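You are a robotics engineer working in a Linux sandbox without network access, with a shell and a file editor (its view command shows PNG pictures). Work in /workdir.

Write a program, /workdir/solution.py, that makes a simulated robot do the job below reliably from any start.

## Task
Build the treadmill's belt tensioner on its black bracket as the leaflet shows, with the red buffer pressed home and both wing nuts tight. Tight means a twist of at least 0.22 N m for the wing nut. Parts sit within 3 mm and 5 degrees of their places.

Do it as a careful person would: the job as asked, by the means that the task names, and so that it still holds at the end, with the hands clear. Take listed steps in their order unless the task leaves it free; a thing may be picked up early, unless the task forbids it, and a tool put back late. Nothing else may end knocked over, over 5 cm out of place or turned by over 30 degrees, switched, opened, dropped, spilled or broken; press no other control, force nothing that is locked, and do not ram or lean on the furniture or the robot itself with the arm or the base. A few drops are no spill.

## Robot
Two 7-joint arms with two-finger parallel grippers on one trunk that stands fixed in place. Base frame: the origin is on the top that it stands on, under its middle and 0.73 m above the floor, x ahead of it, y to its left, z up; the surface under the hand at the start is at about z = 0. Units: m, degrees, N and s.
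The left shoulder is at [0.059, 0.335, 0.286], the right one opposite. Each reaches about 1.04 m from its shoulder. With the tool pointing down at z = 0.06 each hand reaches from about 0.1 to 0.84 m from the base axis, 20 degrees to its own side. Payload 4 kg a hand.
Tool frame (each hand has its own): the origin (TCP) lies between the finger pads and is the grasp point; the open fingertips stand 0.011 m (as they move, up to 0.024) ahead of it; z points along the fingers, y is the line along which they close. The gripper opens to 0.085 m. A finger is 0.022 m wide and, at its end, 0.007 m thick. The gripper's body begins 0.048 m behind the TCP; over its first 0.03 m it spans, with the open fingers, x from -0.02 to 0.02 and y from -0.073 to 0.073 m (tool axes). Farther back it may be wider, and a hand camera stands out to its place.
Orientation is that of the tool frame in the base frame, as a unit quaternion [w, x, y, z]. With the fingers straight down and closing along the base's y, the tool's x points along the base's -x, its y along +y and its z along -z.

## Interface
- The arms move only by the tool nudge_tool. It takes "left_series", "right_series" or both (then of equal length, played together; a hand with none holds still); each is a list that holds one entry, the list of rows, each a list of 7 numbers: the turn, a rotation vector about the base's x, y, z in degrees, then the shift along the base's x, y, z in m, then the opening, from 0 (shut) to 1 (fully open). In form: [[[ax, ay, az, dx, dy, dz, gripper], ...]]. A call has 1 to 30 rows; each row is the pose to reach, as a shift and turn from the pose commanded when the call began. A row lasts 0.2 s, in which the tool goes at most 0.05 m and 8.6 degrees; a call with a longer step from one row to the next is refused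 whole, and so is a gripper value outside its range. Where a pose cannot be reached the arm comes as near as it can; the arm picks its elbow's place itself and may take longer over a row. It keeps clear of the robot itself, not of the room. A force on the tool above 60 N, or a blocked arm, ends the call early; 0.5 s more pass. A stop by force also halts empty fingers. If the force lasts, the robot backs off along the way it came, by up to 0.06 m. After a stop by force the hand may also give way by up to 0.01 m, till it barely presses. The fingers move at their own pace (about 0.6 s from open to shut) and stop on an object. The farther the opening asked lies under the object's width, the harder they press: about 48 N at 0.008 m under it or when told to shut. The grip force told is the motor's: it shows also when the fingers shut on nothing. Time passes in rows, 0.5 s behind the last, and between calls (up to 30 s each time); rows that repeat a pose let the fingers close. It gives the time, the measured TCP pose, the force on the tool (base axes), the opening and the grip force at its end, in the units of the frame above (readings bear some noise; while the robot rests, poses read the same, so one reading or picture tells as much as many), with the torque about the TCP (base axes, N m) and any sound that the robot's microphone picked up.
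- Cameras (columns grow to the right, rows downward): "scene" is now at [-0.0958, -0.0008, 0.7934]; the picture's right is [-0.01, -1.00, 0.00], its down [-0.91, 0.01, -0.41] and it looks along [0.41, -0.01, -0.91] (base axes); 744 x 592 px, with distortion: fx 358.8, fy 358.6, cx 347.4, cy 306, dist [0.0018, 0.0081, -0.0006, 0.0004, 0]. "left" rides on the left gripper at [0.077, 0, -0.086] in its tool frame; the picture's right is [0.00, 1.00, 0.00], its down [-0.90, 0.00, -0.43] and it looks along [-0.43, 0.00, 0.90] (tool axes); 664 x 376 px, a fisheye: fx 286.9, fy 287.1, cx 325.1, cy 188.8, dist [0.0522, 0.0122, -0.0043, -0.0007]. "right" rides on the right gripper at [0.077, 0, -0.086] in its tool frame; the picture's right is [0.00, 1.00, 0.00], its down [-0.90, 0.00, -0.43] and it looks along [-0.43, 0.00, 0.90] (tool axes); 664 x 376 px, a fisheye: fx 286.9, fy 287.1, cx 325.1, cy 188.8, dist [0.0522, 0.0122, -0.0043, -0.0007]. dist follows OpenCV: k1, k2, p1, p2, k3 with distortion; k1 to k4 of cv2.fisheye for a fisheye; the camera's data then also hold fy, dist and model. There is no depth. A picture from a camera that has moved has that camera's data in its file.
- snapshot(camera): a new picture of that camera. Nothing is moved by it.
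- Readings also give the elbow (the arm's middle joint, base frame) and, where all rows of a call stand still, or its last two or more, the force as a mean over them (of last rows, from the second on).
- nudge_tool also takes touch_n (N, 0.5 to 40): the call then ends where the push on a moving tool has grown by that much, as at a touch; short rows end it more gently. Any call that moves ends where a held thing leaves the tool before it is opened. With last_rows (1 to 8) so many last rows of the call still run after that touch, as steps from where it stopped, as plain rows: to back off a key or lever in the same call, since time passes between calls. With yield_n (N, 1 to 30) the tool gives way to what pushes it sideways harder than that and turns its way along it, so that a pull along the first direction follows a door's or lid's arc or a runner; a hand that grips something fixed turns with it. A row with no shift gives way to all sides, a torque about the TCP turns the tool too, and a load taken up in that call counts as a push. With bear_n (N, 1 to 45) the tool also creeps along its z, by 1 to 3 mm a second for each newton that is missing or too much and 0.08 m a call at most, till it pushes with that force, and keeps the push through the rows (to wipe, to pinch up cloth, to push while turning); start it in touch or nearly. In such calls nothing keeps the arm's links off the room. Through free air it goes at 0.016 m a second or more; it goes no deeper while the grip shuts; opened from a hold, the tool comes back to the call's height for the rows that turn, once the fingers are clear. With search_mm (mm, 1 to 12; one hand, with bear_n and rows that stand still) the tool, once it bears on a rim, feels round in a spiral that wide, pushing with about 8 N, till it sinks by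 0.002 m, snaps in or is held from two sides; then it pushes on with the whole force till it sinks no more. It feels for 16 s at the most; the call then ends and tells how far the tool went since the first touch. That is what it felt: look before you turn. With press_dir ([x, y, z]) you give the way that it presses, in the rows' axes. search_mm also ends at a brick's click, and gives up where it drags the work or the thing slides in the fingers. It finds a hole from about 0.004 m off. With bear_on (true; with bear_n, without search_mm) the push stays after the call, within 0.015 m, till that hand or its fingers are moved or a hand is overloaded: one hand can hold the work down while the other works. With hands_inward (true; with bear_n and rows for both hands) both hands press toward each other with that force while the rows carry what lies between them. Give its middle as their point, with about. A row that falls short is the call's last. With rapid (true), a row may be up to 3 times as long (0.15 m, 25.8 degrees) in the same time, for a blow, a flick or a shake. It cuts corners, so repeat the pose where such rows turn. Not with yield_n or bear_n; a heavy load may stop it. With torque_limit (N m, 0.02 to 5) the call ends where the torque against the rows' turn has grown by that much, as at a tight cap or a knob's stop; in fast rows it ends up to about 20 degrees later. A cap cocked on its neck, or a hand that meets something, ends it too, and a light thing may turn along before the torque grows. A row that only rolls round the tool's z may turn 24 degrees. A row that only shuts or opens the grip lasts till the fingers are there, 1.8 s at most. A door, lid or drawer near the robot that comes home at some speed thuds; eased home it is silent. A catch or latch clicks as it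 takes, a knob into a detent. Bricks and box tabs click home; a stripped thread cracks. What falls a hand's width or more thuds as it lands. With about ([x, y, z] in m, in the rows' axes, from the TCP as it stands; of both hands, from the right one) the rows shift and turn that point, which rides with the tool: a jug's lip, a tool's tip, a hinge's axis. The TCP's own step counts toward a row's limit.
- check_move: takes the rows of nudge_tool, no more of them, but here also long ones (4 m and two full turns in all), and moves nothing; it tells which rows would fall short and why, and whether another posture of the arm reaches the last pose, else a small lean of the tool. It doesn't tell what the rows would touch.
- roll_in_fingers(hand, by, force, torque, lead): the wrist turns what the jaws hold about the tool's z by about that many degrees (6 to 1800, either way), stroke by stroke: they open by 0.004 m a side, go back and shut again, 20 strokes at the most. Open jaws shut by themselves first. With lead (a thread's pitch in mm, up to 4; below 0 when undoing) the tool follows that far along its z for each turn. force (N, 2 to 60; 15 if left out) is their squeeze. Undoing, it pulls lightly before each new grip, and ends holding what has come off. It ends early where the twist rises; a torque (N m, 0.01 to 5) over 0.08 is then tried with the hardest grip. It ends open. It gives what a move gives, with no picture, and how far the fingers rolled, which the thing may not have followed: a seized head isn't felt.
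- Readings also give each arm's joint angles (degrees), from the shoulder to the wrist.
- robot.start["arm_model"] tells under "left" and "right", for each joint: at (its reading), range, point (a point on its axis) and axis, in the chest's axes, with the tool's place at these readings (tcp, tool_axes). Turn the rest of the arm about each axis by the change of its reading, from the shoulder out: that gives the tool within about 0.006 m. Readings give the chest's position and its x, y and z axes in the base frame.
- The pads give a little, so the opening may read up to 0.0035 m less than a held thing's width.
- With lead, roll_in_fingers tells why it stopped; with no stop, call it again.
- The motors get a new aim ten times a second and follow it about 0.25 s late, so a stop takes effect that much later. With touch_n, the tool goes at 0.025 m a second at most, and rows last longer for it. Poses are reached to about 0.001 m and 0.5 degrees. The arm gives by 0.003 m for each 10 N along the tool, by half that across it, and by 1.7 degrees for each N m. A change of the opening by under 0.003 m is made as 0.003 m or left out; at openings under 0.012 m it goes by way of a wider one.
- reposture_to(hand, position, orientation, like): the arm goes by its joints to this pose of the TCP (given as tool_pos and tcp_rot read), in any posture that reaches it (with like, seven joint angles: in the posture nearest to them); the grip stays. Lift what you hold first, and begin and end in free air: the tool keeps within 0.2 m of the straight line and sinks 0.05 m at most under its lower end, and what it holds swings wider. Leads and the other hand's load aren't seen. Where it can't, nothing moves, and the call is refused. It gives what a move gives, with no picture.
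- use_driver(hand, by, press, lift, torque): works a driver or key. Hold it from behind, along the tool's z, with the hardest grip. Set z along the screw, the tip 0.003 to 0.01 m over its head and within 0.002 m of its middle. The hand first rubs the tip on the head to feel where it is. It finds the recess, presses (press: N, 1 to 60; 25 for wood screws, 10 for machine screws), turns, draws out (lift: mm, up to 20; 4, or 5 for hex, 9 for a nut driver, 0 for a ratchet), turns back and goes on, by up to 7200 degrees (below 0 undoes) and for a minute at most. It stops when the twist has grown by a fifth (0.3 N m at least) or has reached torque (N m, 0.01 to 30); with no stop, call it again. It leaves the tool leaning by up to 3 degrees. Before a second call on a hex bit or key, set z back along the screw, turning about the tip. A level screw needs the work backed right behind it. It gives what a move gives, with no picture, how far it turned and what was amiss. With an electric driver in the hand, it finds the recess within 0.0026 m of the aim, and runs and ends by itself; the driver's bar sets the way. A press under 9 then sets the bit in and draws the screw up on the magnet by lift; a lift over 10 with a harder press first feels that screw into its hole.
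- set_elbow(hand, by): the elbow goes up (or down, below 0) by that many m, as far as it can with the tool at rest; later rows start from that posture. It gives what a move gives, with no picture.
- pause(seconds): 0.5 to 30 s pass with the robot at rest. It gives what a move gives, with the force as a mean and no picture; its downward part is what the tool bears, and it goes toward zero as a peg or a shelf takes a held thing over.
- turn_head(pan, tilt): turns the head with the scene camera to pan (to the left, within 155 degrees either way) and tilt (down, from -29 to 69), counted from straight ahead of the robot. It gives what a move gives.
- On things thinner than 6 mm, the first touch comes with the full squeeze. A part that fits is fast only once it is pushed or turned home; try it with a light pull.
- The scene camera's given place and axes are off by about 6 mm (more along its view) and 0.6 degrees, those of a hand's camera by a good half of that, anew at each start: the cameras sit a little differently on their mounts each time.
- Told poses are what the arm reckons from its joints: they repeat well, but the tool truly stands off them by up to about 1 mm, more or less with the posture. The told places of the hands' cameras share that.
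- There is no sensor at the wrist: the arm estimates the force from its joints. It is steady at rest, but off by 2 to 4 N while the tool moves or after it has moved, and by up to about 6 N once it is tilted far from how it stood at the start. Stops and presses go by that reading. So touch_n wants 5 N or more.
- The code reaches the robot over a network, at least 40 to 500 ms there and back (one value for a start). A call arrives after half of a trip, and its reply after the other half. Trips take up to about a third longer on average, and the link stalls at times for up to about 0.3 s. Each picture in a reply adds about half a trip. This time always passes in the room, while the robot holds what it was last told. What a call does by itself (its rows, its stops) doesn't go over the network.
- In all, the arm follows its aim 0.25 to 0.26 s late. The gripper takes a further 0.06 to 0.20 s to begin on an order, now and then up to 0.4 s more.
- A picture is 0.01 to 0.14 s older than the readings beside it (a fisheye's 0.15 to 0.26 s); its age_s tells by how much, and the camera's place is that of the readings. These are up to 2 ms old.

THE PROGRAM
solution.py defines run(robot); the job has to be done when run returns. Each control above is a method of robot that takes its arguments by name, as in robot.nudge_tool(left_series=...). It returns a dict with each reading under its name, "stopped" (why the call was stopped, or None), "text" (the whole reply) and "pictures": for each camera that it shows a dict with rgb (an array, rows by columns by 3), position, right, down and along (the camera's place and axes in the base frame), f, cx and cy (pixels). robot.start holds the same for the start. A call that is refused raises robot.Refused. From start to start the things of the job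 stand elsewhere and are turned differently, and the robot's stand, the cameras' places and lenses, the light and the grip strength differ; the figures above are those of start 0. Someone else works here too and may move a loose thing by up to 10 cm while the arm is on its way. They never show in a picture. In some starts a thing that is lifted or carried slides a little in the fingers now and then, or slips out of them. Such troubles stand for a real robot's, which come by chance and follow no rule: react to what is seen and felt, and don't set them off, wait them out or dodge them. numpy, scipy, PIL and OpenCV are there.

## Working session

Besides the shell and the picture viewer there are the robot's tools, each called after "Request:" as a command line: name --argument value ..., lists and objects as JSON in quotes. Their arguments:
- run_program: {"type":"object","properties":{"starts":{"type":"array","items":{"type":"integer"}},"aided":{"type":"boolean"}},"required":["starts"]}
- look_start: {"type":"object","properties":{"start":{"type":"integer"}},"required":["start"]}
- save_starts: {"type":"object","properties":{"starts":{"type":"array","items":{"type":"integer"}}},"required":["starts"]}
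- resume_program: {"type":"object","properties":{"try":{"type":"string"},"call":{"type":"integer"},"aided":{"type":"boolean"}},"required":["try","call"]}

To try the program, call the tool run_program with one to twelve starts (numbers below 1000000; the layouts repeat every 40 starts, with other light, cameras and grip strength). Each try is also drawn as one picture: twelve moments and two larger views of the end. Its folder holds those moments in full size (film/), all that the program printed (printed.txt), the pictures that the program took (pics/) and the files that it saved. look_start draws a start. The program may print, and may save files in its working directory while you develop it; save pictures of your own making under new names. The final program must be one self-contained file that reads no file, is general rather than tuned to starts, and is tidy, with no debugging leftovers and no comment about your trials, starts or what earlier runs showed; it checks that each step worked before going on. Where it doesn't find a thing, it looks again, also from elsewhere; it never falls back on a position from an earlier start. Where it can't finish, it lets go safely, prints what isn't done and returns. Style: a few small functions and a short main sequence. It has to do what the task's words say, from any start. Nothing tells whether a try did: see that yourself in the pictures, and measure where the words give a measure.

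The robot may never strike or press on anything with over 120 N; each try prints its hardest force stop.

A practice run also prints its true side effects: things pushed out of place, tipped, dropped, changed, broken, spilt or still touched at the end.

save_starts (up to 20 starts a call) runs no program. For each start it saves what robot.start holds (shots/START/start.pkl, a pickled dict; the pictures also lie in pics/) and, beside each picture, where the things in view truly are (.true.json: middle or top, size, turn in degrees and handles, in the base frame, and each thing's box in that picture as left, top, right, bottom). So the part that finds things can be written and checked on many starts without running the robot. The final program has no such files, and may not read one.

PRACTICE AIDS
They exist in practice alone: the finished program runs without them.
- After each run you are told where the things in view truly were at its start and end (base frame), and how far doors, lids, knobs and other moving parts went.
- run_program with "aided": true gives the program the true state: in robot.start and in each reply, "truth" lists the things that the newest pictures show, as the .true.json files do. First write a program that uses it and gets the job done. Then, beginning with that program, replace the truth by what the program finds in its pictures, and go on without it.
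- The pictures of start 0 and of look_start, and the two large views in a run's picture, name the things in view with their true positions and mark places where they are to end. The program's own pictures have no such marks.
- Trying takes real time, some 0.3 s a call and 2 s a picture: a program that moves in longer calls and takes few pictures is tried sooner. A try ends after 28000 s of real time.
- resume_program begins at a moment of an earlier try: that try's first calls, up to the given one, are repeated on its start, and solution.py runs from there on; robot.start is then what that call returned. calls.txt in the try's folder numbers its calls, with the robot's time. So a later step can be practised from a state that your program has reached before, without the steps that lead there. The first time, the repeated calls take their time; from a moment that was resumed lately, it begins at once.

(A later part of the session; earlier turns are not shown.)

```bash
cd /workdir && cat src/a_geom.py src/b_shapes.py src/c_parts.py
```

```text
"""Builds the treadmill's belt tensioner on its bracket, in the order of the leaflet.

Lengths are in mm and angles in degrees; a pose is a 4 x 4 matrix in the base frame. Parts are found by
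fitting their shapes to the pictures of the hand cameras.
"""
import copy
from collections import namedtuple
from functools import cache, cached_property, reduce
from itertools import islice, pairwise, product

import cv2
import numpy as np
from scipy import ndimage
from scipy.spatial.transform import Rotation


class Trouble(Exception):
    """A step did not work out."""


# ------------------------------------------------------------------------------------------------ poses

def pose(shift=(0, 0, 0), turn=(0, 0, 0)):
    """The pose made of a shift and a rotation vector."""
    T = np.eye(4)
    T[:3, :3], T[:3, 3] = cv2.Rodrigues(np.radians(np.array(turn, float)))[0], shift
    return T


def rot_x(angle):
    return pose(turn=(angle, 0, 0))


def rot_y(angle):
    return pose(turn=(0, angle, 0))


def rot_z(angle):
    return pose(turn=(0, 0, angle))


def lifted(T, height):
    return pose((0, 0, height)) @ T


def placed(T, position):
    """The pose turned like T that stands at the given position."""
    T = T.copy()
    T[:3, 3] = position
    return T


def apply(T, points):
    """The points as seen from outside a pose, or from outside each of a stack of poses."""
    shift = T[..., None, :3, 3] if np.ndim(points) > 1 else T[..., :3, 3]
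    return np.asarray(points, float) @ np.swapaxes(T[..., :3, :3], -1, -2) + shift


def chain(*stacks):
    """All products of one pose out of each stack."""
    return reduce(lambda a, b: (a[:, None] @ b).reshape(-1, 4, 4), (np.reshape(stack, (-1, 4, 4)) for stack in stacks))


def dot(a, b):
    return (a * b).sum(-1)


def norm(v):
    return np.linalg.norm(v, axis=-1)


def unit(v):
    return v / (norm(v)[..., None] + 1e-9)


def angle_between(a, b):
    return np.degrees(np.arccos(np.clip(dot(unit(a), unit(b)), -1, 1)))


def lean_of(tools):
    return angle_between(tools[..., :3, 2], -UP)


def turn_of(R):
    return Rotation.from_matrix(R[:3, :3]).as_rotvec(degrees=True)


def heading(v):
    return np.degrees(np.arctan2(v[1], v[0]))


def wrap(angle):
    return (angle + 180) % 360 - 180


def swing(a, b):
    """The shortest rotation vector that takes direction a to direction b."""
    return unit(np.cross(a, b)) * angle_between(a, b)


inv = np.linalg.inv
UP = np.array([0.0, 0.0, 1.0])
DOWN = rot_y(180)
SIDEWAYS = pose(turn=120 * unit(np.ones(3)))

# ----------------------------------------------------------------------------------------------- shapes

def line(a, b, spacing):
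    """Points along a straight edge, and their tangents."""
    along = np.subtract(b, a, dtype=float)
    count = max(2, int(norm(along) / spacing))
    return a + (np.arange(count)[:, None] + 0.5) / count * along, np.tile(unit(along), (count, 1))


def circle(radius, z, spacing):
    angles = np.linspace(0, 2 * np.pi, max(12, int(2 * np.pi * radius / spacing)), endpoint=False)
    c, s = np.cos(angles), np.sin(angles)
    return np.c_[radius * c, radius * s, z + 0 * c], np.c_[-s, c, 0 * c]


def joined(edges, frame=np.eye(4)):
    points, tangents = (np.vstack(part) for part in zip(*edges))
    return apply(frame, points), tangents @ frame[:3, :3].T


class Cylinder:
    def __init__(self, radius, z0, z1, x=0, y=0):
        self.radius, self.z0, self.z1, self.frame = radius, z0, z1, pose((x, y, 0))
        self.corners = joined([circle(radius, z, radius / 4) for z in (z0, z1)], self.frame)[0]

    def distance(self, points):
        p = points - self.frame[:3, 3]
        return np.maximum(norm(p[..., :2]) - self.radius, np.maximum(self.z0 - p[..., 2], p[..., 2] - self.z1))

    def span(self, points, rays):
        """How far along the rays from the points the solid begins and ends."""
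        p, square = points - self.frame[:3, 3], (rays[:, :2] ** 2).sum(1) + 1e-9
        nearest = -(p[:, :2] * rays[:, :2]).sum(1) / square
        half = np.sqrt(np.maximum(nearest ** 2 - ((p[:, :2] ** 2).sum(1) - self.radius ** 2) / square, 0))
        ends = np.sort([(z - p[:, 2]) / (rays[:, 2] + 1e-9) for z in (self.z0, self.z1)], 0)
        return np.maximum(nearest - half, ends[0]), np.minimum(nearest + half, ends[1])

    def edges(self, eye, spacing):
        """Both rims, and the two lines that bound the mantle as seen from the eye."""
        edges = [circle(self.radius, z, spacing) for z in (self.z0, self.z1)]
        x, y, _ = eye - self.frame[:3, 3]
        if np.hypot(x, y) > self.radius:
            for side in (-1, 1):
                angle = np.arctan2(y, x) + side * np.arccos(self.radius / np.hypot(x, y))
                foot = self.radius * np.array([np.cos(angle), np.sin(angle), 0])
                edges.append(line(foot + self.z0 * UP, foot + self.z1 * UP, spacing))
        return joined(edges, self.frame)


class Prism:
    """A convex outline, given counterclockwise, drawn out from z0 to z1 of a frame."""

    def __init__(self, outline, z0, z1, frame=np.eye(4)):
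        self.low, self.high = (apply(frame, [(x, y, z) for x, y in outline]) for z in (z0, z1))
        self.corners = np.vstack([self.low, self.high])
        up = frame[:3, 2]
        self.normals = np.vstack([unit(np.cross(np.roll(self.low, -1, 0) - self.low, up)), -up, up])
        self.offsets = (self.normals * np.vstack([self.low, self.low[0], self.high[0]])).sum(1)
        self.lines = {}

    def distance(self, points):
        return (points @ self.normals.T - self.offsets).max(-1)

    def span(self, points, rays):
        slopes = rays @ self.normals.T + 1e-9
        crossings = (self.offsets - points @ self.normals.T) / slopes
        return np.where(slopes < 0, crossings, -1e9).max(1), np.where(slopes > 0, crossings, 1e9).min(1)

    def edges(self, eye, spacing):
        if spacing not in self.lines:
            ends = [*zip(self.low, np.roll(self.low, -1, 0)), *zip(self.high, np.roll(self.high, -1, 0))]
            ends += zip(self.low, self.high) if len(self.low) == 4 else []
            self.lines[spacing] = joined([line(a, b, spacing) for a, b in ends])
        return self.lines[spacing]


def box(x0, x1, y0, y1, z0, z1, frame=np.eye(4)):
    return Prism([(x0, y0), (x1, y0), (x1, y1), (x0, y1)], z0, z1, frame)


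class Shape:
    """Solids less their bores. Marks are circles (radius, z) on the surface; sides that mirror show no edges."""

    def __init__(self, solids, bores=(), marks=(), spacing=1.5, mirrors=False):
        self.solids, self.bores, self.marks, self.spacing, self.mirrors = solids, bores, marks, spacing, mirrors
        self.corners = np.vstack([solid.corners for solid in solids])
        self.middle = (self.corners.min(0) + self.corners.max(0)) / 2
        self.radius = norm(self.corners - self.middle).max()

    def distance(self, points):
        return np.min([solid.distance(points) for solid in self.solids], 0)

    @cached_property
    def points(self):
        """Points spread through the whole shape."""
        lattice = np.array(list(product(*np.linspace(self.corners.min(0), self.corners.max(0), 12).T)))
        return np.vstack([self.corners[::2], lattice[self.distance(lattice) < 0.1]])

    def hides(self, points, eye):
        """Which of the points cannot be seen from the eye."""
        rays = unit(eye - points)
        hollows, through = [bore.span(points, rays) for bore in self.bores], 0
        for solid in self.solids:
            begin, end = solid.span(points, rays)
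            begin, end = np.maximum(begin, 0), np.minimum(end, norm(eye - points))
            through = through + np.maximum(end - begin, 0)
            for a, b in hollows:
                through = through - np.maximum(np.minimum(end, b) - np.maximum(begin, a), 0)
        return through > 0.3

    def edges(self, eye):
        """The points of the edges that can be seen from the eye, and their tangents."""
        points, tangents = joined([solid.edges(eye, self.spacing) for solid in (*self.solids, *self.bores)]
                                  + [circle(radius, z, self.spacing) for radius, z in self.marks])
        keep = ~self.hides(points, eye)
        for bore in self.bores:
            keep &= bore.distance(points) > -0.1
        if self.mirrors and abs(unit(eye - self.middle)[2]) > 0.5:
            keep &= (points - self.middle)[:, 2] * np.sign((eye - self.middle)[2]) > self.middle[2] - 0.1
        return points[keep], tangents[keep]


class Group:
    """Placed shapes that move as one, taken in the frame of a pose."""

    def __init__(self, things, frame):
        self.members = [(shape, inv(frame) @ T) for shape, T in things]
        self.middle = self.members[0][0].middle

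    def edges(self, eye):
        points, tangents = joined([joined([shape.edges(apply(inv(T), eye))], T) for shape, T in self.members])
        keep = ~np.any([shape.hides(apply(inv(T), points), apply(inv(T), eye)) for shape, T in self.members], 0)
        return points[keep], tangents[keep]
# ------------------------------------------------------------------------------------------------ parts

WING = [(7.3, 1.7), (12, 3.4), (19.6, 11.2), (19.1, 17.6), (17.2, 20), (11.6, 19.3), (7.3, 11.3)]
SHAPES = {
    "bush": Shape([Cylinder(14.7, 0, 8), Cylinder(8.8, 8, 21.6)], [Cylinder(5.5, 0, 21.6)]),
    "buffer": Shape([Cylinder(12.9, 0, 7), Cylinder(7.8, 7, 22.3)], [Cylinder(4.3, 0, 22.3)]),
    "arm": Shape([box(-20, 115, -18, 18, 0, 12), Cylinder(5, 12, 52, x=95), Cylinder(4, 52, 74, x=95)],
                 [Cylinder(9.6, 0, 12), Cylinder(8.65, 0, 12, x=50)], spacing=2.5),
    "washer": Shape([Cylinder(12, 0, 4)], [Cylinder(4.8, 0, 4)], mirrors=True),
    "nut": Shape([Cylinder(8, 0, 10)] + [Prism(WING, -1.75, 1.75, rot_z(a) @ rot_x(90)) for a in (0, 180)],
                 [Cylinder(4.5, 0, 10)], spacing=1.2),
    "spacer": Shape([Cylinder(9, 0, 12)], [Cylinder(5.7, 0, 12)], spacing=1.2),
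    "bearing": Shape([Cylinder(14.5, 0, 9)], [Cylinder(5.6, 0, 9)], list(product((7.5, 12.7), (0, 9))), mirrors=True),
    "pulley": Shape([Cylinder(27.5, 0, 2.5), Cylinder(24, 2.5, 25.5), Cylinder(27.5, 25.5, 28)],
                    [Cylinder(15.5, 0, 9), Cylinder(8, 9, 19), Cylinder(15.5, 19, 28)], spacing=2.5),
    "guide": Shape([box(-9, 9, -36, 36, 0, 62)], [Cylinder(3.4, 0, 26, y=y) for y in (-24, 24)], spacing=2.5),
    "bracket": Shape([Cylinder(5, 0, 20), Cylinder(4, 20, 43), Cylinder(4, 0, 21, x=50), box(85.5, 110.5, -15, 15, 0, 8),
                      Cylinder(3, 0, 25, x=138, y=24), Cylinder(3, 0, 25, x=138, y=-24)]),
}
PLATE = Shape([box(-40, 150, -50, 50, -8, 0)], spacing=5)
BOARD = Shape([box(-265, 375, -70, 240, -17, -8), *(box(x - 4, x + 4, 30, 70, -8, 0) for x in (-100, -200)),
               *(box(7.5, 102.5, y - 5, y + 5, -8, -2) for y in (-56, 56)),
               *(box(x - 5, x + 5, -25, 25, -8, -2) for x in (-46, 156)),
               *(Cylinder(radius, z0, z1, x, y) for x, y in ((-95, 130), (200, 130), (275, 135), (275, -30), (210, -30))
                 for radius, z0, z1 in ((8, -8, 0), (3.5, 0, 4)))], spacing=5)
```

```bash
cd /workdir && cat src/d_view.py src/e_fit.py src/f_room.py
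```

```text
# --------------------------------------------------------------------------------------------- pictures

MOUNT = pose((76.8, 0, -85.6), (0, -25.48, 0)) @ rot_z(90)
OPEN = 85.3


def fingertip(gap):
    """How far the fingertips stand ahead of the TCP."""
    return np.sqrt(57.1 ** 2 - (gap / 2 - 4.9) ** 2) - 32.7


def fingers(gap):
    """The shape of the fingers, as far as they are in their camera's way."""
    y, z = gap / 2, fingertip(gap)
    outlines = [(12, [(y - 0.5, z + 1), (y - 0.5, z - 38), (y + 9.5, z - 38), (y + 9.5, z + 1)]),
                (15, [(y + 4, z - 8), (y + 4, z - 58), (y + 34, z - 58), (y + 30, z - 44), (y + 14, z - 8)]),
                (21, [(y + 10, z - 37), (y + 1, z - 40), (5, -76), (60, -90), (y + 32, z - 50)])]
    return Shape([Prism(outline, -half, half, rot_z(a) @ SIDEWAYS) for half, outline in outlines for a in (0, 180)])


class View:
    """A picture of a hand's fisheye camera, with that hand's pose and the things that may block its sight."""

    def __init__(self, picture, gap, mount=MOUNT):
        told = pose(np.multiply(picture["position"], 1000))
        told[:3, :3] = Rotation.from_matrix(np.c_[picture["right"], picture["down"], picture["along"]]).as_matrix()
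        self.tool, self.mount = told @ inv(MOUNT), mount
        self.blockers = [(fingers(gap), self.tool)]
        self.rgb, self.balance = picture["rgb"].astype(np.float32) / 255, np.float32(1)
        self.focal = np.array([picture["f"], picture["fy"]])
        self.centre = np.array([picture["cx"], picture["cy"]]) - 0.5
        self.bend = np.r_[picture["dist"][::-1], 1]

    def from_hand(self):
        """The same picture, placed in the tool frame."""
        view = copy.copy(self)
        view.tool, view.blockers = np.eye(4), [(shape, inv(self.tool) @ T) for shape, T in self.blockers]
        return view

    def among(self, things):
        """The same picture, with more things that may block its sight."""
        view = copy.copy(self)
        view.blockers = self.blockers + list(things)
        return view

    @property
    def eye(self):
        return apply(self.tool, self.mount[:3, 3])

    def project(self, points):
        p = (points - self.eye) @ (self.tool @ self.mount)[:3, :3]
        off = norm(p[..., :2]) + 1e-9
        angle = np.minimum(np.arctan2(off, p[..., 2]), 1.5)
        return p[..., :2] * (angle * np.polyval(self.bend, angle ** 2) / off)[..., None] * self.focal + self.centre

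    def slopes(self, points):
        """By how many pixels each point moves for a mm along x, y and z."""
        return self.project(points[..., None, :] + np.eye(3)) - self.project(points)[..., None, :]

    def shows(self, points):
        pixels = self.project(points)
        seen = (pixels > 3).all(1) & (pixels < np.subtract(self.rgb.shape[1::-1], 4)).all(1)
        seen &= norm(pixels - self.centre) < 1.1 * self.focal[0]
        for shape, T in self.blockers:
            centre = apply(T, shape.middle) - self.eye
            behind = seen & (norm(np.cross(unit(points - self.eye), centre)) < shape.radius)
            if behind.any():
                seen[behind] = ~shape.hides(apply(inv(T), points[behind]), apply(inv(T), self.eye))
        return seen

    def colours(self, points):
        """The picture's colours where the points lie."""
        return cv2.remap(self.rgb, np.float32(self.project(points)[None]), None, cv2.INTER_LINEAR)[0]

    def unblocked(self):
        """Which pixels show something other than the blockers."""
        mask = np.ones(self.rgb.shape[:2], np.uint8)
        for shape, T in self.blockers:
            for solid in shape.solids:
                cv2.fillConvexPoly(mask, cv2.convexHull(np.int32(self.project(apply(T, solid.corners)) + 0.5)), 0)
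        return cv2.erode(mask, np.ones((3, 3)), borderValue=0)

    def outline(self, shape, T):
        """The edge points of a shape that should show, their pixels, and the normals to the edges there."""
        points, tangents = joined([shape.edges(apply(inv(T), self.eye))], T)
        seen = self.shows(points)
        pixels = self.project(points[seen])
        along = unit(self.project(points[seen] + 0.1 * tangents[seen]) - pixels)
        return points[seen], pixels, np.c_[-along[:, 1], along[:, 0]]

    def nearest_edges(self, pixels, normals, width):
        """How far along each normal the picture's best edge lies, and how clear it is (0 to 1)."""
        steps = np.arange(-int(2 * width) - 3, int(2 * width) + 4) / 2
        across, aside = pixels[:, None] + normals[:, None] * steps[:, None], normals[:, None, ::-1] * (-1, 1)
        profile = sum(cv2.remap(self.rgb, np.float32(across + k * aside), None, cv2.INTER_CUBIC) for k in (-1, 0, 1))
        slope, steps = norm(profile[:, 4:] + profile[:, 3:-1] - profile[:, 1:-3] - profile[:, :-4]) / 6, steps[3:-3]
        before, here, after = slope[:, :-2], slope[:, 1:-1], slope[:, 2:]
        merit = np.sqrt(here) * (here >= np.maximum(before, after)) * np.exp(-(steps / width) ** 2)
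        best = np.arange(len(pixels)), merit.argmax(1)
        fine = 0.25 * (before - after)[best] / np.minimum((before - 2 * here + after)[best], -1e-6)
        return steps[best[1]] + fine.clip(-0.5, 0.5), np.clip(here[best] / 0.1 - 0.2, 0, 1) * (merit[best] > 0)

    @cached_property
    def edge_maps(self):
        """For eight directions, how clear an edge across that direction each pixel is."""
        dx, dy = (cv2.Sobel(cv2.GaussianBlur(self.rgb, (0, 0), 0.7), -1, *order) / 4 for order in ((1, 0), (0, 1)))
        slopes = np.array([norm(dx * np.cos(a) + dy * np.sin(a)) for a in np.pi / 8 * np.arange(8)], np.float32)
        return np.maximum(slopes - 1.3 * np.roll(slopes, 4, 0) - 0.008, 0) / (slopes + 0.04)
# ---------------------------------------------------------------------------------------------- fitting

FREE, LEVEL = (20, 20, 2, 20, 20, 20), (20, 20, 2, 0.02, 0.02, 20)


def refine(shape, start, views, spread=FREE, widths=(4, 3, 2, 2, 1.5, 1.5)):
    """Moves a shape till its edges lie on those of the pictures; the spread says how far it may shift and turn."""
    T, moved, stiffness = start, np.zeros(6), np.diag(1 / np.square(spread))
    for width in widths:
        middle, rows = apply(T, shape.middle), []
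        for view in views:
            points, pixels, normals = view.outline(shape, T)
            if len(points):
                pull = (view.slopes(points) * normals[:, None]).sum(2)
                rows.append(np.c_[pull, np.radians(np.cross(points - middle, pull)),
                                  np.transpose(view.nearest_edges(pixels, normals, width))])
        if not rows:
            break
        slopes, offsets, clarity = (np.squeeze(part) for part in np.hsplit(np.vstack(rows), [6, 7]))
        step = np.zeros(6)
        for _ in range(4):
            weighted = slopes.T * clarity / (1 + (3 * (offsets - slopes @ step) / width) ** 2) / 2
            step = np.linalg.solve(weighted @ slopes + stiffness, weighted @ offsets - stiffness @ moved)
        T, moved = pose(middle + step[:3], step[3:]) @ pose(-middle) @ T, moved + step
    return T


def agreement(shape, T, views):
    """The share of a shape's edges that the pictures show where they should be."""
    hits = [np.zeros(5)]
    for view in views:
        _, pixels, normals = view.outline(shape, T)
        if len(pixels):
            offsets, clarity = view.nearest_edges(pixels, normals, 2)
            hits.append(np.minimum(2 * clarity, 1) * np.exp(-(offsets / 1.2) ** 2))
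    return np.concatenate(hits).mean()


class OpenFingers:
    """Edges of the open gripper that its camera sees, in the tool frame."""

    middle = MOUNT[:3, 3]
    lines = [(10.8, 50.2, 8.7, 10.1, 43.75, 9.7), (7.8, 42.65, 11.45, -4.9, 42.65, 11.45),
             (-10.6, 42.65, 6, -10.65, 42.65, -24.5), (7.5, 55.8, -10.1, 7.55, 55.8, -21.4),
             (7.9, 66.3, -33.2, 7.9, 61.1, -31.3), (17.3, 29.15, -48.95, 17.5, 23.75, -55.3),
             (10.75, 13.3, -48.15, 11.35, 7.75, -48.45), (11.35, 49.2, 1, 11.5, 49.05, -22.8),
             (11.5, 43.9, 9.5, 11.6, 43.9, -22.6), (11.9, 49.8, -26.65, 11.45, 46.1, -26.1)]

    def edges(self, eye):
        return joined([line(*np.reshape(ends, (2, 3)) * (1, side, 1), 1) for ends in self.lines for side in (-1, 1)])


def shift_scores(view, shape, T, shifts, maps):
    """How well the edges of a shape meet those of a picture, for each of many small shifts of its pose."""
    points, pixels, normals = view.outline(shape, T)
    if len(points) < 10:
        return np.zeros(len(shifts))
    some = np.linspace(0, len(points) - 1, min(len(points), 120)).astype(int)
    ways = np.round(np.arctan2(normals[some, 1], normals[some, 0]) * 8 / np.pi).astype(int) % 8
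    moves = np.round(shifts @ view.slopes(points.mean(0))).astype(int)
    low, high = moves.min(0), moves.max(0) + 1
    width, height = high - low
    corners = np.clip(np.round(pixels[some]).astype(int) + low + 64, 0, np.subtract(maps.shape[:0:-1], high - low))
    scores = sum(maps[way, y:y + height, x:x + width] for way, (x, y) in zip(ways, corners))
    return scores[moves[:, 1] - low[1], moves[:, 0] - low[0]] / len(some)


def scan(shape, guesses, views, reach, blur, spread=FREE, keep=5):
    """Shifts each guessed pose about within reach, refines the best ones and gives the one that agrees most."""
    step = max(0.5, max(reach) / 14)
    shifts = np.array(list(product(*(step * np.arange(-int(r / step), int(r / step) + 1) for r in reach))))
    maps = [np.pad(ndimage.gaussian_filter(view.edge_maps, (0, blur, blur)), ((0, 0), (64, 64), (64, 64)))
            for view in views]
    ranked = []
    for T in guesses:
        scores = sum(shift_scores(view, shape, T, shifts, m) for view, m in zip(views, maps))
        ranked.append((scores.max(), pose(shifts[scores.argmax()]) @ T))
    ranked.sort(key=lambda entry: -entry[0])
    fits = [refine(shape, T, views, spread, (3 * blur, 2 * blur, 3, 2, 2, 1.5, 1.5)) for _, T in ranked[:keep]]
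    return max(((T, agreement(shape, T, views)) for T in fits), key=lambda entry: entry[1])


def find_mount(views):
    """How a camera truly sits on its hand, from where it sees the open finger pads."""
    views = [view.from_hand() for view in views]
    for view in views:
        view.blockers = []
    guesses = [pose((x, 0, z)) for x in range(-9, 10, 3) for z in range(-14, 15)]
    seen, _ = scan(OpenFingers(), guesses, views, (2, 8, 0), 1, (4, 3, 4, 0.25, 0.25, 0.25))
    return inv(seen) @ MOUNT
# -------------------------------------------------------------------------------------------- free space

PLAY = 14
WALL = Shape([Prism([(247, -17), (450, -17), (450, 255), (345, 255)], -700, 800, SIDEWAYS)])
TRUNK = Shape([Cylinder(52, 0, 62), box(-120, 65, -30, 30, 0, 122), Cylinder(24, 0, 900),
               Cylinder(66, 0, 900, 59, 335), Cylinder(66, 0, 900, 59, -335)])


def plate_points(outline, levels, spacing):
    """Points over a plate of each finger, from its outline (y, z) and some levels of x."""
    rim = np.vstack([np.linspace(a, b, 2 + int(norm(np.subtract(b, a)) / spacing)) for a, b in pairwise(outline)])
    return np.array([(x, side * y, z) for x in levels for side in (-1, 1) for y, z in np.unique(rim, axis=0)])


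@cache
def hull(gap):
    """Points over the fingers, and over the rest of the hand with its wrist and camera, in the tool frame."""
    y, z = gap / 2, fingertip(gap)
    pads = plate_points([(y, z - 37), (y, z), (y + 8, z), (y + 8, z - 20)], np.linspace(-11, 11, 5), 5)
    knuckles = plate_points([(y + 14, z - 20), (y + 14, z - 32), (y + 26, z - 43), (y + 26, z - 55)], (-9, 0, 9), 6)
    links = plate_points([(0, -50), (13, -50), (y + 7, z - 39), (y + 26, z - 50), (68, -80)], (-19, 0, 19), 12)
    camera = list(product((58, 80, 102), np.linspace(-50, 50, 7), (-80, -120)))
    rings = [circle(38 if depth < 130 else 47, -depth, 15)[0] for depth in range(65, 360, 20)]
    return np.vstack([pads, knuckles]), np.vstack([links, camera, *rings])


def closing_fingers(width):
    """Points over the way that the fingers go as they close on a thing, short of the thing itself."""
    return np.vstack([hull(gap)[0] + (fingertip(width) - fingertip(gap)) * UP for gap in (width + 10, min(width + PLAY, OPEN))])


class Relief:
    """How high things stand at each place of the table, on a grid of 1 mm."""

    corner, size = np.array([-300, -950]), (1200, 1900)

    def __init__(self, things, ground=None):
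        self.heights = ground.heights.copy() if ground else np.zeros(self.size, np.float32)
        self.widened = {}
        for shape, T in things:
            for solid in shape.solids:
                cells = self.cells(apply(T, solid.corners))
                area = tuple(slice(axis.min(), axis.max() + 1) for axis in cells)
                feet = np.moveaxis(np.mgrid[area], 0, -1).reshape(-1, 2) + self.corner
                begin, end = solid.span(apply(inv(T), np.c_[feet, 0 * feet[:, 0]]), T[2:3, :3])
                tops = np.where(end > begin, end, 0).reshape(self.heights[area].shape)
                self.heights[area] = np.maximum(self.heights[area], tops)

    def cells(self, points):
        return tuple((points[..., k] - self.corner[k] + 0.5).astype(int).clip(0, self.size[k] - 1) for k in (0, 1))

    def room(self, poses, points, margin):
        """For each pose, how far its points stay above everything that stands within a margin around them."""
        if margin not in self.widened:
            disc = cv2.getStructuringElement(cv2.MORPH_ELLIPSE, (2 * margin + 1,) * 2)
            self.widened[margin] = cv2.dilate(self.heights, disc)
        points = apply(np.asarray(poses), points)
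        return (points[..., 2] - self.widened[margin][self.cells(points)]).min(-1)

    def crowding(self, tools, width):
        """For each pose of a hand that grips or lets go, a cost for being close to things; infinite if it touches."""
        near, far = closing_fingers(width), hull(width)[1]
        costs = np.where(self.room(tools, near, 2) > 0, 0, np.inf)
        free = np.isfinite(costs)
        tools = tools[free]
        around = self.room(tools, far, 14)
        costs[free] = (np.where((self.room(tools, far, 7) > 3) & (around > -150), 0, np.inf) + 6 * (around < 12)
                       + 6 * (self.room(tools, near, 4) < 0) + 2 * (self.room(tools, near, 7) < 0))
        return costs

    def is_well_clear(self, tools, points):
        """Whether the points of a hand keep a good distance, also from things that may have been moved."""
        return (self.room(tools, points, 14) > 15) & (apply(np.asarray(tools), points)[..., 2].min(-1) > 95)
```

```bash
cd /workdir && cat src/g_hand.py src/h_find.py
```

```text
# ------------------------------------------------------------------------------------------------ hands

UPPER_ARM, FOREARM, WRIST = 421.0, 314.0, 309.5


def between(a, b, share):
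    return placed(pose(turn=share * turn_of(b @ inv(a))) @ a, a[:3, 3] + share * (b[:3, 3] - a[:3, 3]))


def in_rows(goals, step=48):
    """Poses that lead straight from goal to goal, by at most a step in each row."""
    poses = []
    for a, b in pairwise(goals):
        count = 1 + int(max(norm((b - a)[:3, 3]) / step, norm(turn_of(b @ inv(a))) / 8.4))
        poses += [between(a, b, (k + 1) / count) for k in range(count)]
    return poses


def lean_and_yaw(tool):
    lean = swing(-UP, tool[:3, 2])
    return lean, heading(-(pose(turn=-lean) @ tool)[:2, 0])


def upright_tool(x, y, z, yaw=180):
    return pose((x, y, z)) @ rot_z(yaw) @ DOWN


class Hand:
    """One arm with its gripper and camera. It keeps track of the pose that was commanded last."""

    def __init__(self, robot, name):
        self.robot, self.name = robot, name
        self.side = 1 if name == "left" else -1
        self.shoulder = 1000 * np.add(robot.start["chest position"], robot.start["arm_model"][name]["point"][1])
        self.home, self.rest = upright_tool(340, 130 * self.side, 180), upright_tool(300, 700 * self.side, 350)
        self.mount, self.opening, self.load, self.heard = MOUNT, OPEN, np.zeros((0, 3)), ""
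        self.read(robot.start)
        self.aim = self.pose

    def read(self, reply):
        self.pose = pose(np.multiply(reply[self.name + "_tool_pos"], 1000),
                         Rotation.from_quat(np.roll(reply[self.name + "_tcp_rot"], -1)).as_rotvec(degrees=True))
        self.force = np.array(reply[self.name + "_contact_force"])
        self.torque = np.array(reply[self.name + "_wrist_torque"])
        self.gap = 1000 * reply[self.name + "_finger_gap"]
        self.is_holding = reply[self.name + "_finger_force"] > 2.5
        self.heard += reply.get("heard") or ""
        self.joints = reply[self.name + "_joint angles"]
        return reply["stopped"] or ("out of reach" if "out of reach" in reply["text"] else None)

    def series(self, poses):
        """The rows for a run of poses, counted from the aim."""
        rows, last = [], np.zeros(3)
        for T in poses:
            turn = turn_of(T @ inv(self.aim))
            last = turn - 360 * unit(turn) if norm(turn - last) > 180 else turn
            rows.append(np.r_[last, (T - self.aim)[:3, 3] / 1000, self.opening / OPEN].tolist())
        return {self.name + "_series": [rows]}

    def play(self, poses, **options):
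        """Goes through the poses, a row each. Tells why it stopped short, if it did."""
        for first in range(0, len(poses), 30):
            rows = poses[first:first + 30]
            stopped = self.read(self.robot.nudge_tool(**self.series(rows), **options))
            if stopped and "line" in stopped:
                way = unit((rows[-1] - self.aim)[:3, 3])
                self.aim = pose(way * (way @ (self.pose - self.aim)[:3, 3])) @ self.aim
            else:
                self.aim = self.pose if stopped else rows[-1]
            if stopped:
                return stopped
        return None

    def move(self, *goals, step=48, rest=0, opening=None, **options):
        self.opening = self.opening if opening is None else min(opening, OPEN)
        poses = in_rows([self.aim, *goals], step) or [self.aim]
        return self.play(poses + poses[-1:] * rest, **options)

    def look(self):
        return View(self.robot.snapshot(camera=self.name)["pictures"][self.name], self.gap, self.mount)

    def straighten(self):
        """Goes to its place of rest in the usual posture: elbow up, and the wrist in the middle of its range."""
        self.move(lifted(self.aim, max(0, 350 - self.aim[2, 3])))
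        try:
            stopped = self.read(self.robot.reposture_to(
                hand=self.name, position=(self.rest[:3, 3] / 1000).tolist(),
                orientation=np.roll(Rotation.from_matrix(self.rest[:3, :3]).as_quat(), 1).tolist(),
                like=[-heading(self.rest[:3, 3] - self.shoulder), 20, 0, 80, 0, 80, 0]))
        except self.robot.Refused as refusal:
            raise Trouble(f"the {self.name} arm cannot get to its place of rest") from refusal
        self.aim = self.pose if stopped else self.rest

    def is_twisted(self):
        return self.joints[1] < 0 or abs(self.joints[2]) > 65

    def posture(self, tools):
        """With the elbow up: the wrist's distance from the shoulder, its bend and its roll."""
        ahead, outward = tools[..., :3, 2], tools[..., :3, 0]
        span = tools[..., :3, 3] - WRIST * ahead - self.shoulder
        length, along = norm(span)[..., None], unit(span)
        to_elbow = (UPPER_ARM ** 2 - FOREARM ** 2 + length ** 2) / (2 * length)
        rise = np.sqrt(np.maximum(UPPER_ARM ** 2 - to_elbow ** 2, 0))
        forearm = unit(span - to_elbow * along - rise * unit(UP - along * along[..., 2:]))
        back = unit(np.cross(forearm, np.cross(UP, along)))
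        back = back - (dot(back, ahead) / (1.001 + dot(forearm, ahead)))[..., None] * (forearm + ahead)
        roll = np.arctan2(dot(np.cross(back, outward), ahead), dot(back, outward))
        return length[..., 0], angle_between(forearm, ahead), np.degrees(roll)

    def strain(self, tools):
        """For each pose, a cost for being awkward to reach; infinite where it is out of reach."""
        length, bend, roll = self.posture(tools)
        cost = (roll / 55) ** 2 + np.maximum(abs(length - 470) - 160, 0) / 8 + np.maximum(bend - 90, 0) / 3
        reached = (length > 256) & (length < 712) & (bend < 110) & (abs(roll) < 140)
        return np.where(reached, cost + lean_of(tools) / 8 + (lean_of(tools) / 14) ** 2, np.inf)

    def points(self):
        return np.vstack([*hull(round(self.gap)), *hull(round(self.opening)), self.load])

    def arc(self, start, goal, height):
        """Poses that lead up to a height, round the arm's own foot and down to the goal."""
        ends = [lifted(T, max(0, height - apply(T, self.points())[:, 2].min())) for T in (start, goal)]
        (lean0, yaw0), (lean1, yaw1) = (lean_and_yaw(T) for T in ends)
        wrists = [apply(T, (0, 0, -WRIST)) - self.shoulder for T in ends]
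        roll0, roll1 = self.posture(np.array(ends))[2]
        expected = wrap(heading(wrists[1]) - heading(wrists[0])) - (roll1 - roll0)
        yaw = expected + wrap(yaw1 - yaw0 - expected)
        nearest = min(290, *(norm(wrist[:2]) for wrist in wrists))
        poses = [ends[0]]
        for share in np.linspace(0, 1, 2 + int(max(norm(wrists[1] - wrists[0]) / 140, abs(yaw) / 50)))[1:-1]:
            T = pose(turn=lean0 + share * (lean1 - lean0)) @ rot_z(yaw0 + share * yaw) @ DOWN
            wrist = wrists[0] + share * (wrists[1] - wrists[0])
            wrist[:2] *= max(1, nearest / norm(wrist[:2]))
            x, y, _ = self.shoulder + wrist + WRIST * T[:3, 2]
            poses.append(placed(T, (x, y, ends[0][2, 3] + share * (ends[1][2, 3] - ends[0][2, 3]))))
        return poses + [ends[1], goal]

    def routes(self, start, goal, relief):
        """Yields ways to the goal that pass well above everything: straight ones first, then by way of home."""
        for stops, height in product(([], [self.home]), (105, 135, 190, 280)):
            poses = [T for a, b in pairwise([start, *stops, goal]) for T in self.arc(a, b, height)]
            if relief.is_well_clear(in_rows(poses[:-1]), self.points()).all():
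                yield poses

    def can_follow(self, poses):
        try:
            return "short" not in self.robot.check_move(**self.series(poses))["text"]
        except self.robot.Refused:
            return False

    def travel(self, goal, relief, then=()):
        """Goes to the goal, if it can get there and on through the poses that follow."""
        for poses in islice(self.routes(self.aim, goal, relief), 5):
            if self.can_follow([*poses, *then]):
                if self.move(*poses, rest=2):
                    raise Trouble(f"the {self.name} hand was stopped on its way")
                return True
        return False
# ---------------------------------------------------------------------------------------------- finding

BOARD_COLOUR = (0.78, 0.68, 0.5)
COLOURS = {  # lowest and highest hue, saturation and brightness
    "black": ((0, 0, 0), (360, 1, 0.35)), "grey": ((0, 0, 0.35), (360, 0.19, 9)),
    "red": ((345, 0.5, 0.15), (12, 1, 9)), "orange": ((12, 0.45, 0.5), (27, 1, 9)),
    "yellow": ((33, 0.6, 0.1), (60, 1, 9)), "blue": ((190, 0.45, 0.15), (230, 1, 9)),
}
LOOKS = {  # colour and radius from above, in the order in which the parts are sought
    "arm": ("blue", 66), "guide": ("yellow", 40), "pulley": ("grey", 27), "buffer": ("red", 13),
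    "bearing": ("orange", 13), "bush": ("yellow", 15), "spacer": ("yellow", 9), "washer": ("grey", 12),
    "nut": ("grey", 14),
}
RESTS = {  # the ways in which a part may lie
    "arm": [rot_x(roll) @ rot_y(pitch) for roll, pitch in ((0, 0), (0, 13), (0, -13), (20, 0), (-20, 0), (90, 0), (-90, 0))],
    "guide": [rot_y(0), rot_y(90), rot_x(90)],
    "nut": [rot_y(0), rot_y(180), *(rot_x(90) @ rot_z(roll) for roll in (-18, 0, 18))],
    **{kind: [rot_y(tilt) for tilt in (0, 28, 100, 180)] for kind in ("bush", "buffer")},
    **{kind: [rot_y(tilt) for tilt in (0, 28, 90)] for kind in ("pulley", "bearing", "spacer")},
    "washer": [rot_y(0), rot_y(28)],
}
ROUND = ("bush", "buffer", "pulley", "bearing", "spacer", "washer")
EITHER_WAY_UP = ("pulley", "bearing", "spacer", "washer")
LEVELS = np.array([0, 9, 17])
ON_TABLE = (20, 20, 0.01, 0.01, 0.01, 20)


class Part:
    def __init__(self, kind, T):
        self.kind, self.shape, self.pose = kind, SHAPES[kind], T

    def __iter__(self):
        return iter((self.shape, self.pose))

    @property
    def middle(self):
        return apply(self.pose, self.shape.middle)


def turned(shape, T, turn):
    """A pose turned about the middle of its shape."""
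    middle = apply(T, shape.middle)
    return pose(middle, turn) @ pose(-middle) @ T


def resting(shape, turn, level):
    """The pose, turned like this, that has its middle over the origin and its lowest point at a level."""
    T = placed(turn, -turn[:3, :3] @ shape.middle)
    return lifted(T, level - apply(T, shape.corners)[:, 2].min())


def shows_holes(T, views):
    """Above zero where the pictures show the guide's holes in the bottom face that this pose gives it."""
    spots, score = apply(T, [(0, y, 0) for y in (24, -24, 16, -16, 31, -31)]), 0
    for view in views:
        facing = dot(unit(view.eye - T[:3, 3]), -T[:3, 2])
        if facing > 0.35 and view.shows(spots).all():
            holes, inner, outer = view.colours(spots)[:, :2].sum(1).reshape(3, 2)
            score += facing * (0.87 - (holes / np.minimum(inner, outer)).mean()) / norm(view.eye - T[:3, 3])
    return score


def tidied(kind, T, views):
    """Of the poses that look alike, the one that is upright if it can be, and has a level y axis if it is round."""
    shape = SHAPES[kind]
    flipped = turned(shape, T, 180 * T[:3, 1])
    if kind == "guide":
        return max(T, flipped, key=lambda T: shows_holes(T, views) + 1e-4 * T[2, 2])
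    T = flipped if kind in EITHER_WAY_UP and T[2, 2] < 0 else T
    return T @ rot_z(heading(T[2])) if kind in ROUND else T


def fit_lying(kind, middle, views, reach=8, level=11):
    """The pose of a part that lies about a place and a level, and how well the pictures agree with it."""
    shape = SHAPES[kind]
    guesses = [pose(middle) @ rot_z(yaw) @ resting(shape, rest, level - middle[2]) for rest in RESTS[kind]
               for yaw in range(0, 1 if kind in ROUND and abs(rest[2, 2]) > 0.99 else 360, 15)]
    blur = max(1, 10 * shape.radius / norm(views[0].eye - middle))
    T, quality = scan(shape, guesses, views, (reach + shape.radius / 8, reach + shape.radius / 8, 13), blur)
    T = T @ rot_z(heading(T[2])) if kind in ROUND else T
    axis = abs(T[2, :3]).argmax()
    square = refine(shape, turned(shape, T, swing(T[:3, axis] * T[2, axis], UP)), views, LEVEL, (2, 2, 1.5, 1.5))
    if agreement(shape, square, views) > quality - 0.04:
        T = square
    drop = min(LEVELS - apply(T, shape.corners)[:, 2].min(), key=abs)
    if abs(drop) < 3:
        T = refine(shape, lifted(T, drop), views, ON_TABLE, (3, 2, 2))
    return T, quality


def fit_held(part, views, squeeze):
    """Where a part sits in the hand: about where it was taken, unless the pictures clearly show that it has slid."""
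    views = [view.from_hand() for view in views]
    shape = Group([(part.shape, np.diag([1, squeeze if part.kind == "buffer" else 1, 1, 1]) @ part.grip)], part.grip)
    firm = refine(shape, part.grip, views, (1.5, 0.3, 0.4, 0.7, 1, 0.7))
    guesses = [pose((0, 0, 18), (0, angle, 0)) @ pose((0, 0, -18)) @ part.grip for angle in range(-40, 41, 4)]
    slid, quality = scan(shape, guesses, views, (10, 1, 10), 1, (4, 0.5, 4, 2, 5, 2))
    firmness = agreement(shape, firm, views)
    trace("held", part.kind, inv(part.grip) @ firm, firmness, inv(part.grip) @ slid, quality, grip=part.grip, squeeze=squeeze)
    return slid if quality > firmness + 0.15 else firm


class Overview:
    """Pictures from above, laid onto planes over the table to look for patches of colour."""

    def __init__(self, views):
        self.views = views
        self.places = np.moveaxis(np.mgrid[5:22:8, -50:520:2, -640:640:2], 0, -1)[..., [1, 2, 0]]
        self.pixels = [np.float32(view.project(self.places)) for view in views]
        self.area = 1
        self.weights = [self.worth(view, self.places[1]) for view in views]

    @staticmethod
    def worth(view, places):
        return (330 / norm(places - view.eye)) ** 4

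    def best_views(self, place, things):
        views = [view.among(things) for view in self.views]
        around = place + 15 * np.vstack([np.eye(3), -np.eye(3)[:2], np.zeros(3)])
        return sorted(views, key=lambda view: -self.worth(view, place) * view.shows(around).mean() ** 2)[:3]

    def patches(self, colour, radius, things):
        """The places that look most like a patch of this colour and size, best first."""
        low, high = np.array(COLOURS[colour])
        found, total = 0, 0.15
        for view, pixels, weight in zip(self.views, self.pixels, self.weights):
            hsv, free = cv2.cvtColor(view.rgb * view.balance, cv2.COLOR_RGB2HSV), view.among(things).unblocked()
            match = ((hsv[..., 0] - low[0]) % 360 <= (high[0] - low[0] - 1e-3) % 360) & (hsv >= low)[..., 1:].all(-1) & (hsv <= high)[..., 1:].all(-1)
            both = np.float32(np.dstack([match * free, free]))
            match, free = np.moveaxis([cv2.remap(both, plane, None, cv2.INTER_LINEAR) for plane in pixels], -1, 0)
            found, total = found + weight * match, total + weight * free
        off = 2 * norm(np.moveaxis(np.mgrid[-45:46, -45:46], 0, -1))
        inner, outer = off <= radius, (off > radius + 6) & (off < radius + 20)
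        scores = np.array([cv2.filter2D(plane, -1, inner / inner.sum() - outer / outer.sum()) for plane in self.area * found / total])
        least = max(0.04, 0.3 * scores.max())
        while scores.max() > least:
            place = self.places[np.unravel_index(scores.argmax(), scores.shape)]
            yield place, scores.max()
            scores[:, norm((self.places[0] - place)[..., :2]) < 1.3 * radius + 4] = 0

    def find_board(self):
        """The pose of the board, which has the bracket at its origin."""
        whole, fits = Shape(SHAPES["bracket"].solids + PLATE.solids + BOARD.solids[:1], spacing=4), []
        for place, _ in islice(self.patches("black", 66, [(TRUNK, np.eye(4))]), 2):
            guesses = [pose((*place[:2], 17)) @ rot_z(yaw) @ pose(-PLATE.middle * (1, 1, 0)) for yaw in range(0, 360, 5)]
            fits.append(scan(whole, guesses, self.best_views(place, []), (30, 30, 0), 3, ON_TABLE))
        if not fits or max(quality for _, quality in fits) < 0.4:
            raise Trouble("the bracket is not to be seen")
        return refine(BOARD, max(fits, key=lambda fit: fit[1])[0], self.views, ON_TABLE)

    def keep_to(self, board):
        """Limits the search to the board's surroundings, and balances the pictures by its colour."""
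        wood = apply(board, list(product(range(-250, 370, 15), range(70, 235, 15), [-8])))
        for view in self.views:
            alike = [other for other in self.views if other.mount is view.mount and other.shows(wood).any()]
            view.balance = np.float32(BOARD_COLOUR / np.median(np.vstack(
                [other.colours(wood[other.shows(wood)]) for other in alike]), 0))
        self.area = box(-430, 540, -400, 236, -99, 99).distance(apply(inv(board), self.places[0])) < 0

    def find(self, kind, count, things, least):
        """Up to so many parts of a kind that the pictures show at least this well."""
        fits = []
        for place, score in islice(self.patches(*LOOKS[kind], things), count + 2 if count else 0):
            T, quality = fit_lying(kind, place, self.best_views(place, things))
            if quality > least:
                fits.append((quality * score ** 0.2, Part(kind, tidied(kind, T, self.views))))
        return [part for _, part in sorted(fits, key=lambda fit: -fit[0])[:count]]

    def find_parts(self, kinds, things, plate):
        """The parts of these kinds among the things that are known. The lettered plate is searched last."""
        parts = []
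        for kind in sorted(set(kinds), key=list(LOOKS).index):
            is_grey = LOOKS[kind][0] == "grey"
            found = self.find(kind, kinds.count(kind), things + parts + [plate] * is_grey, 0.5)
            parts += found + self.find(kind, is_grey * (kinds.count(kind) - len(found)), things + parts + found, 0.63)
        return parts
```

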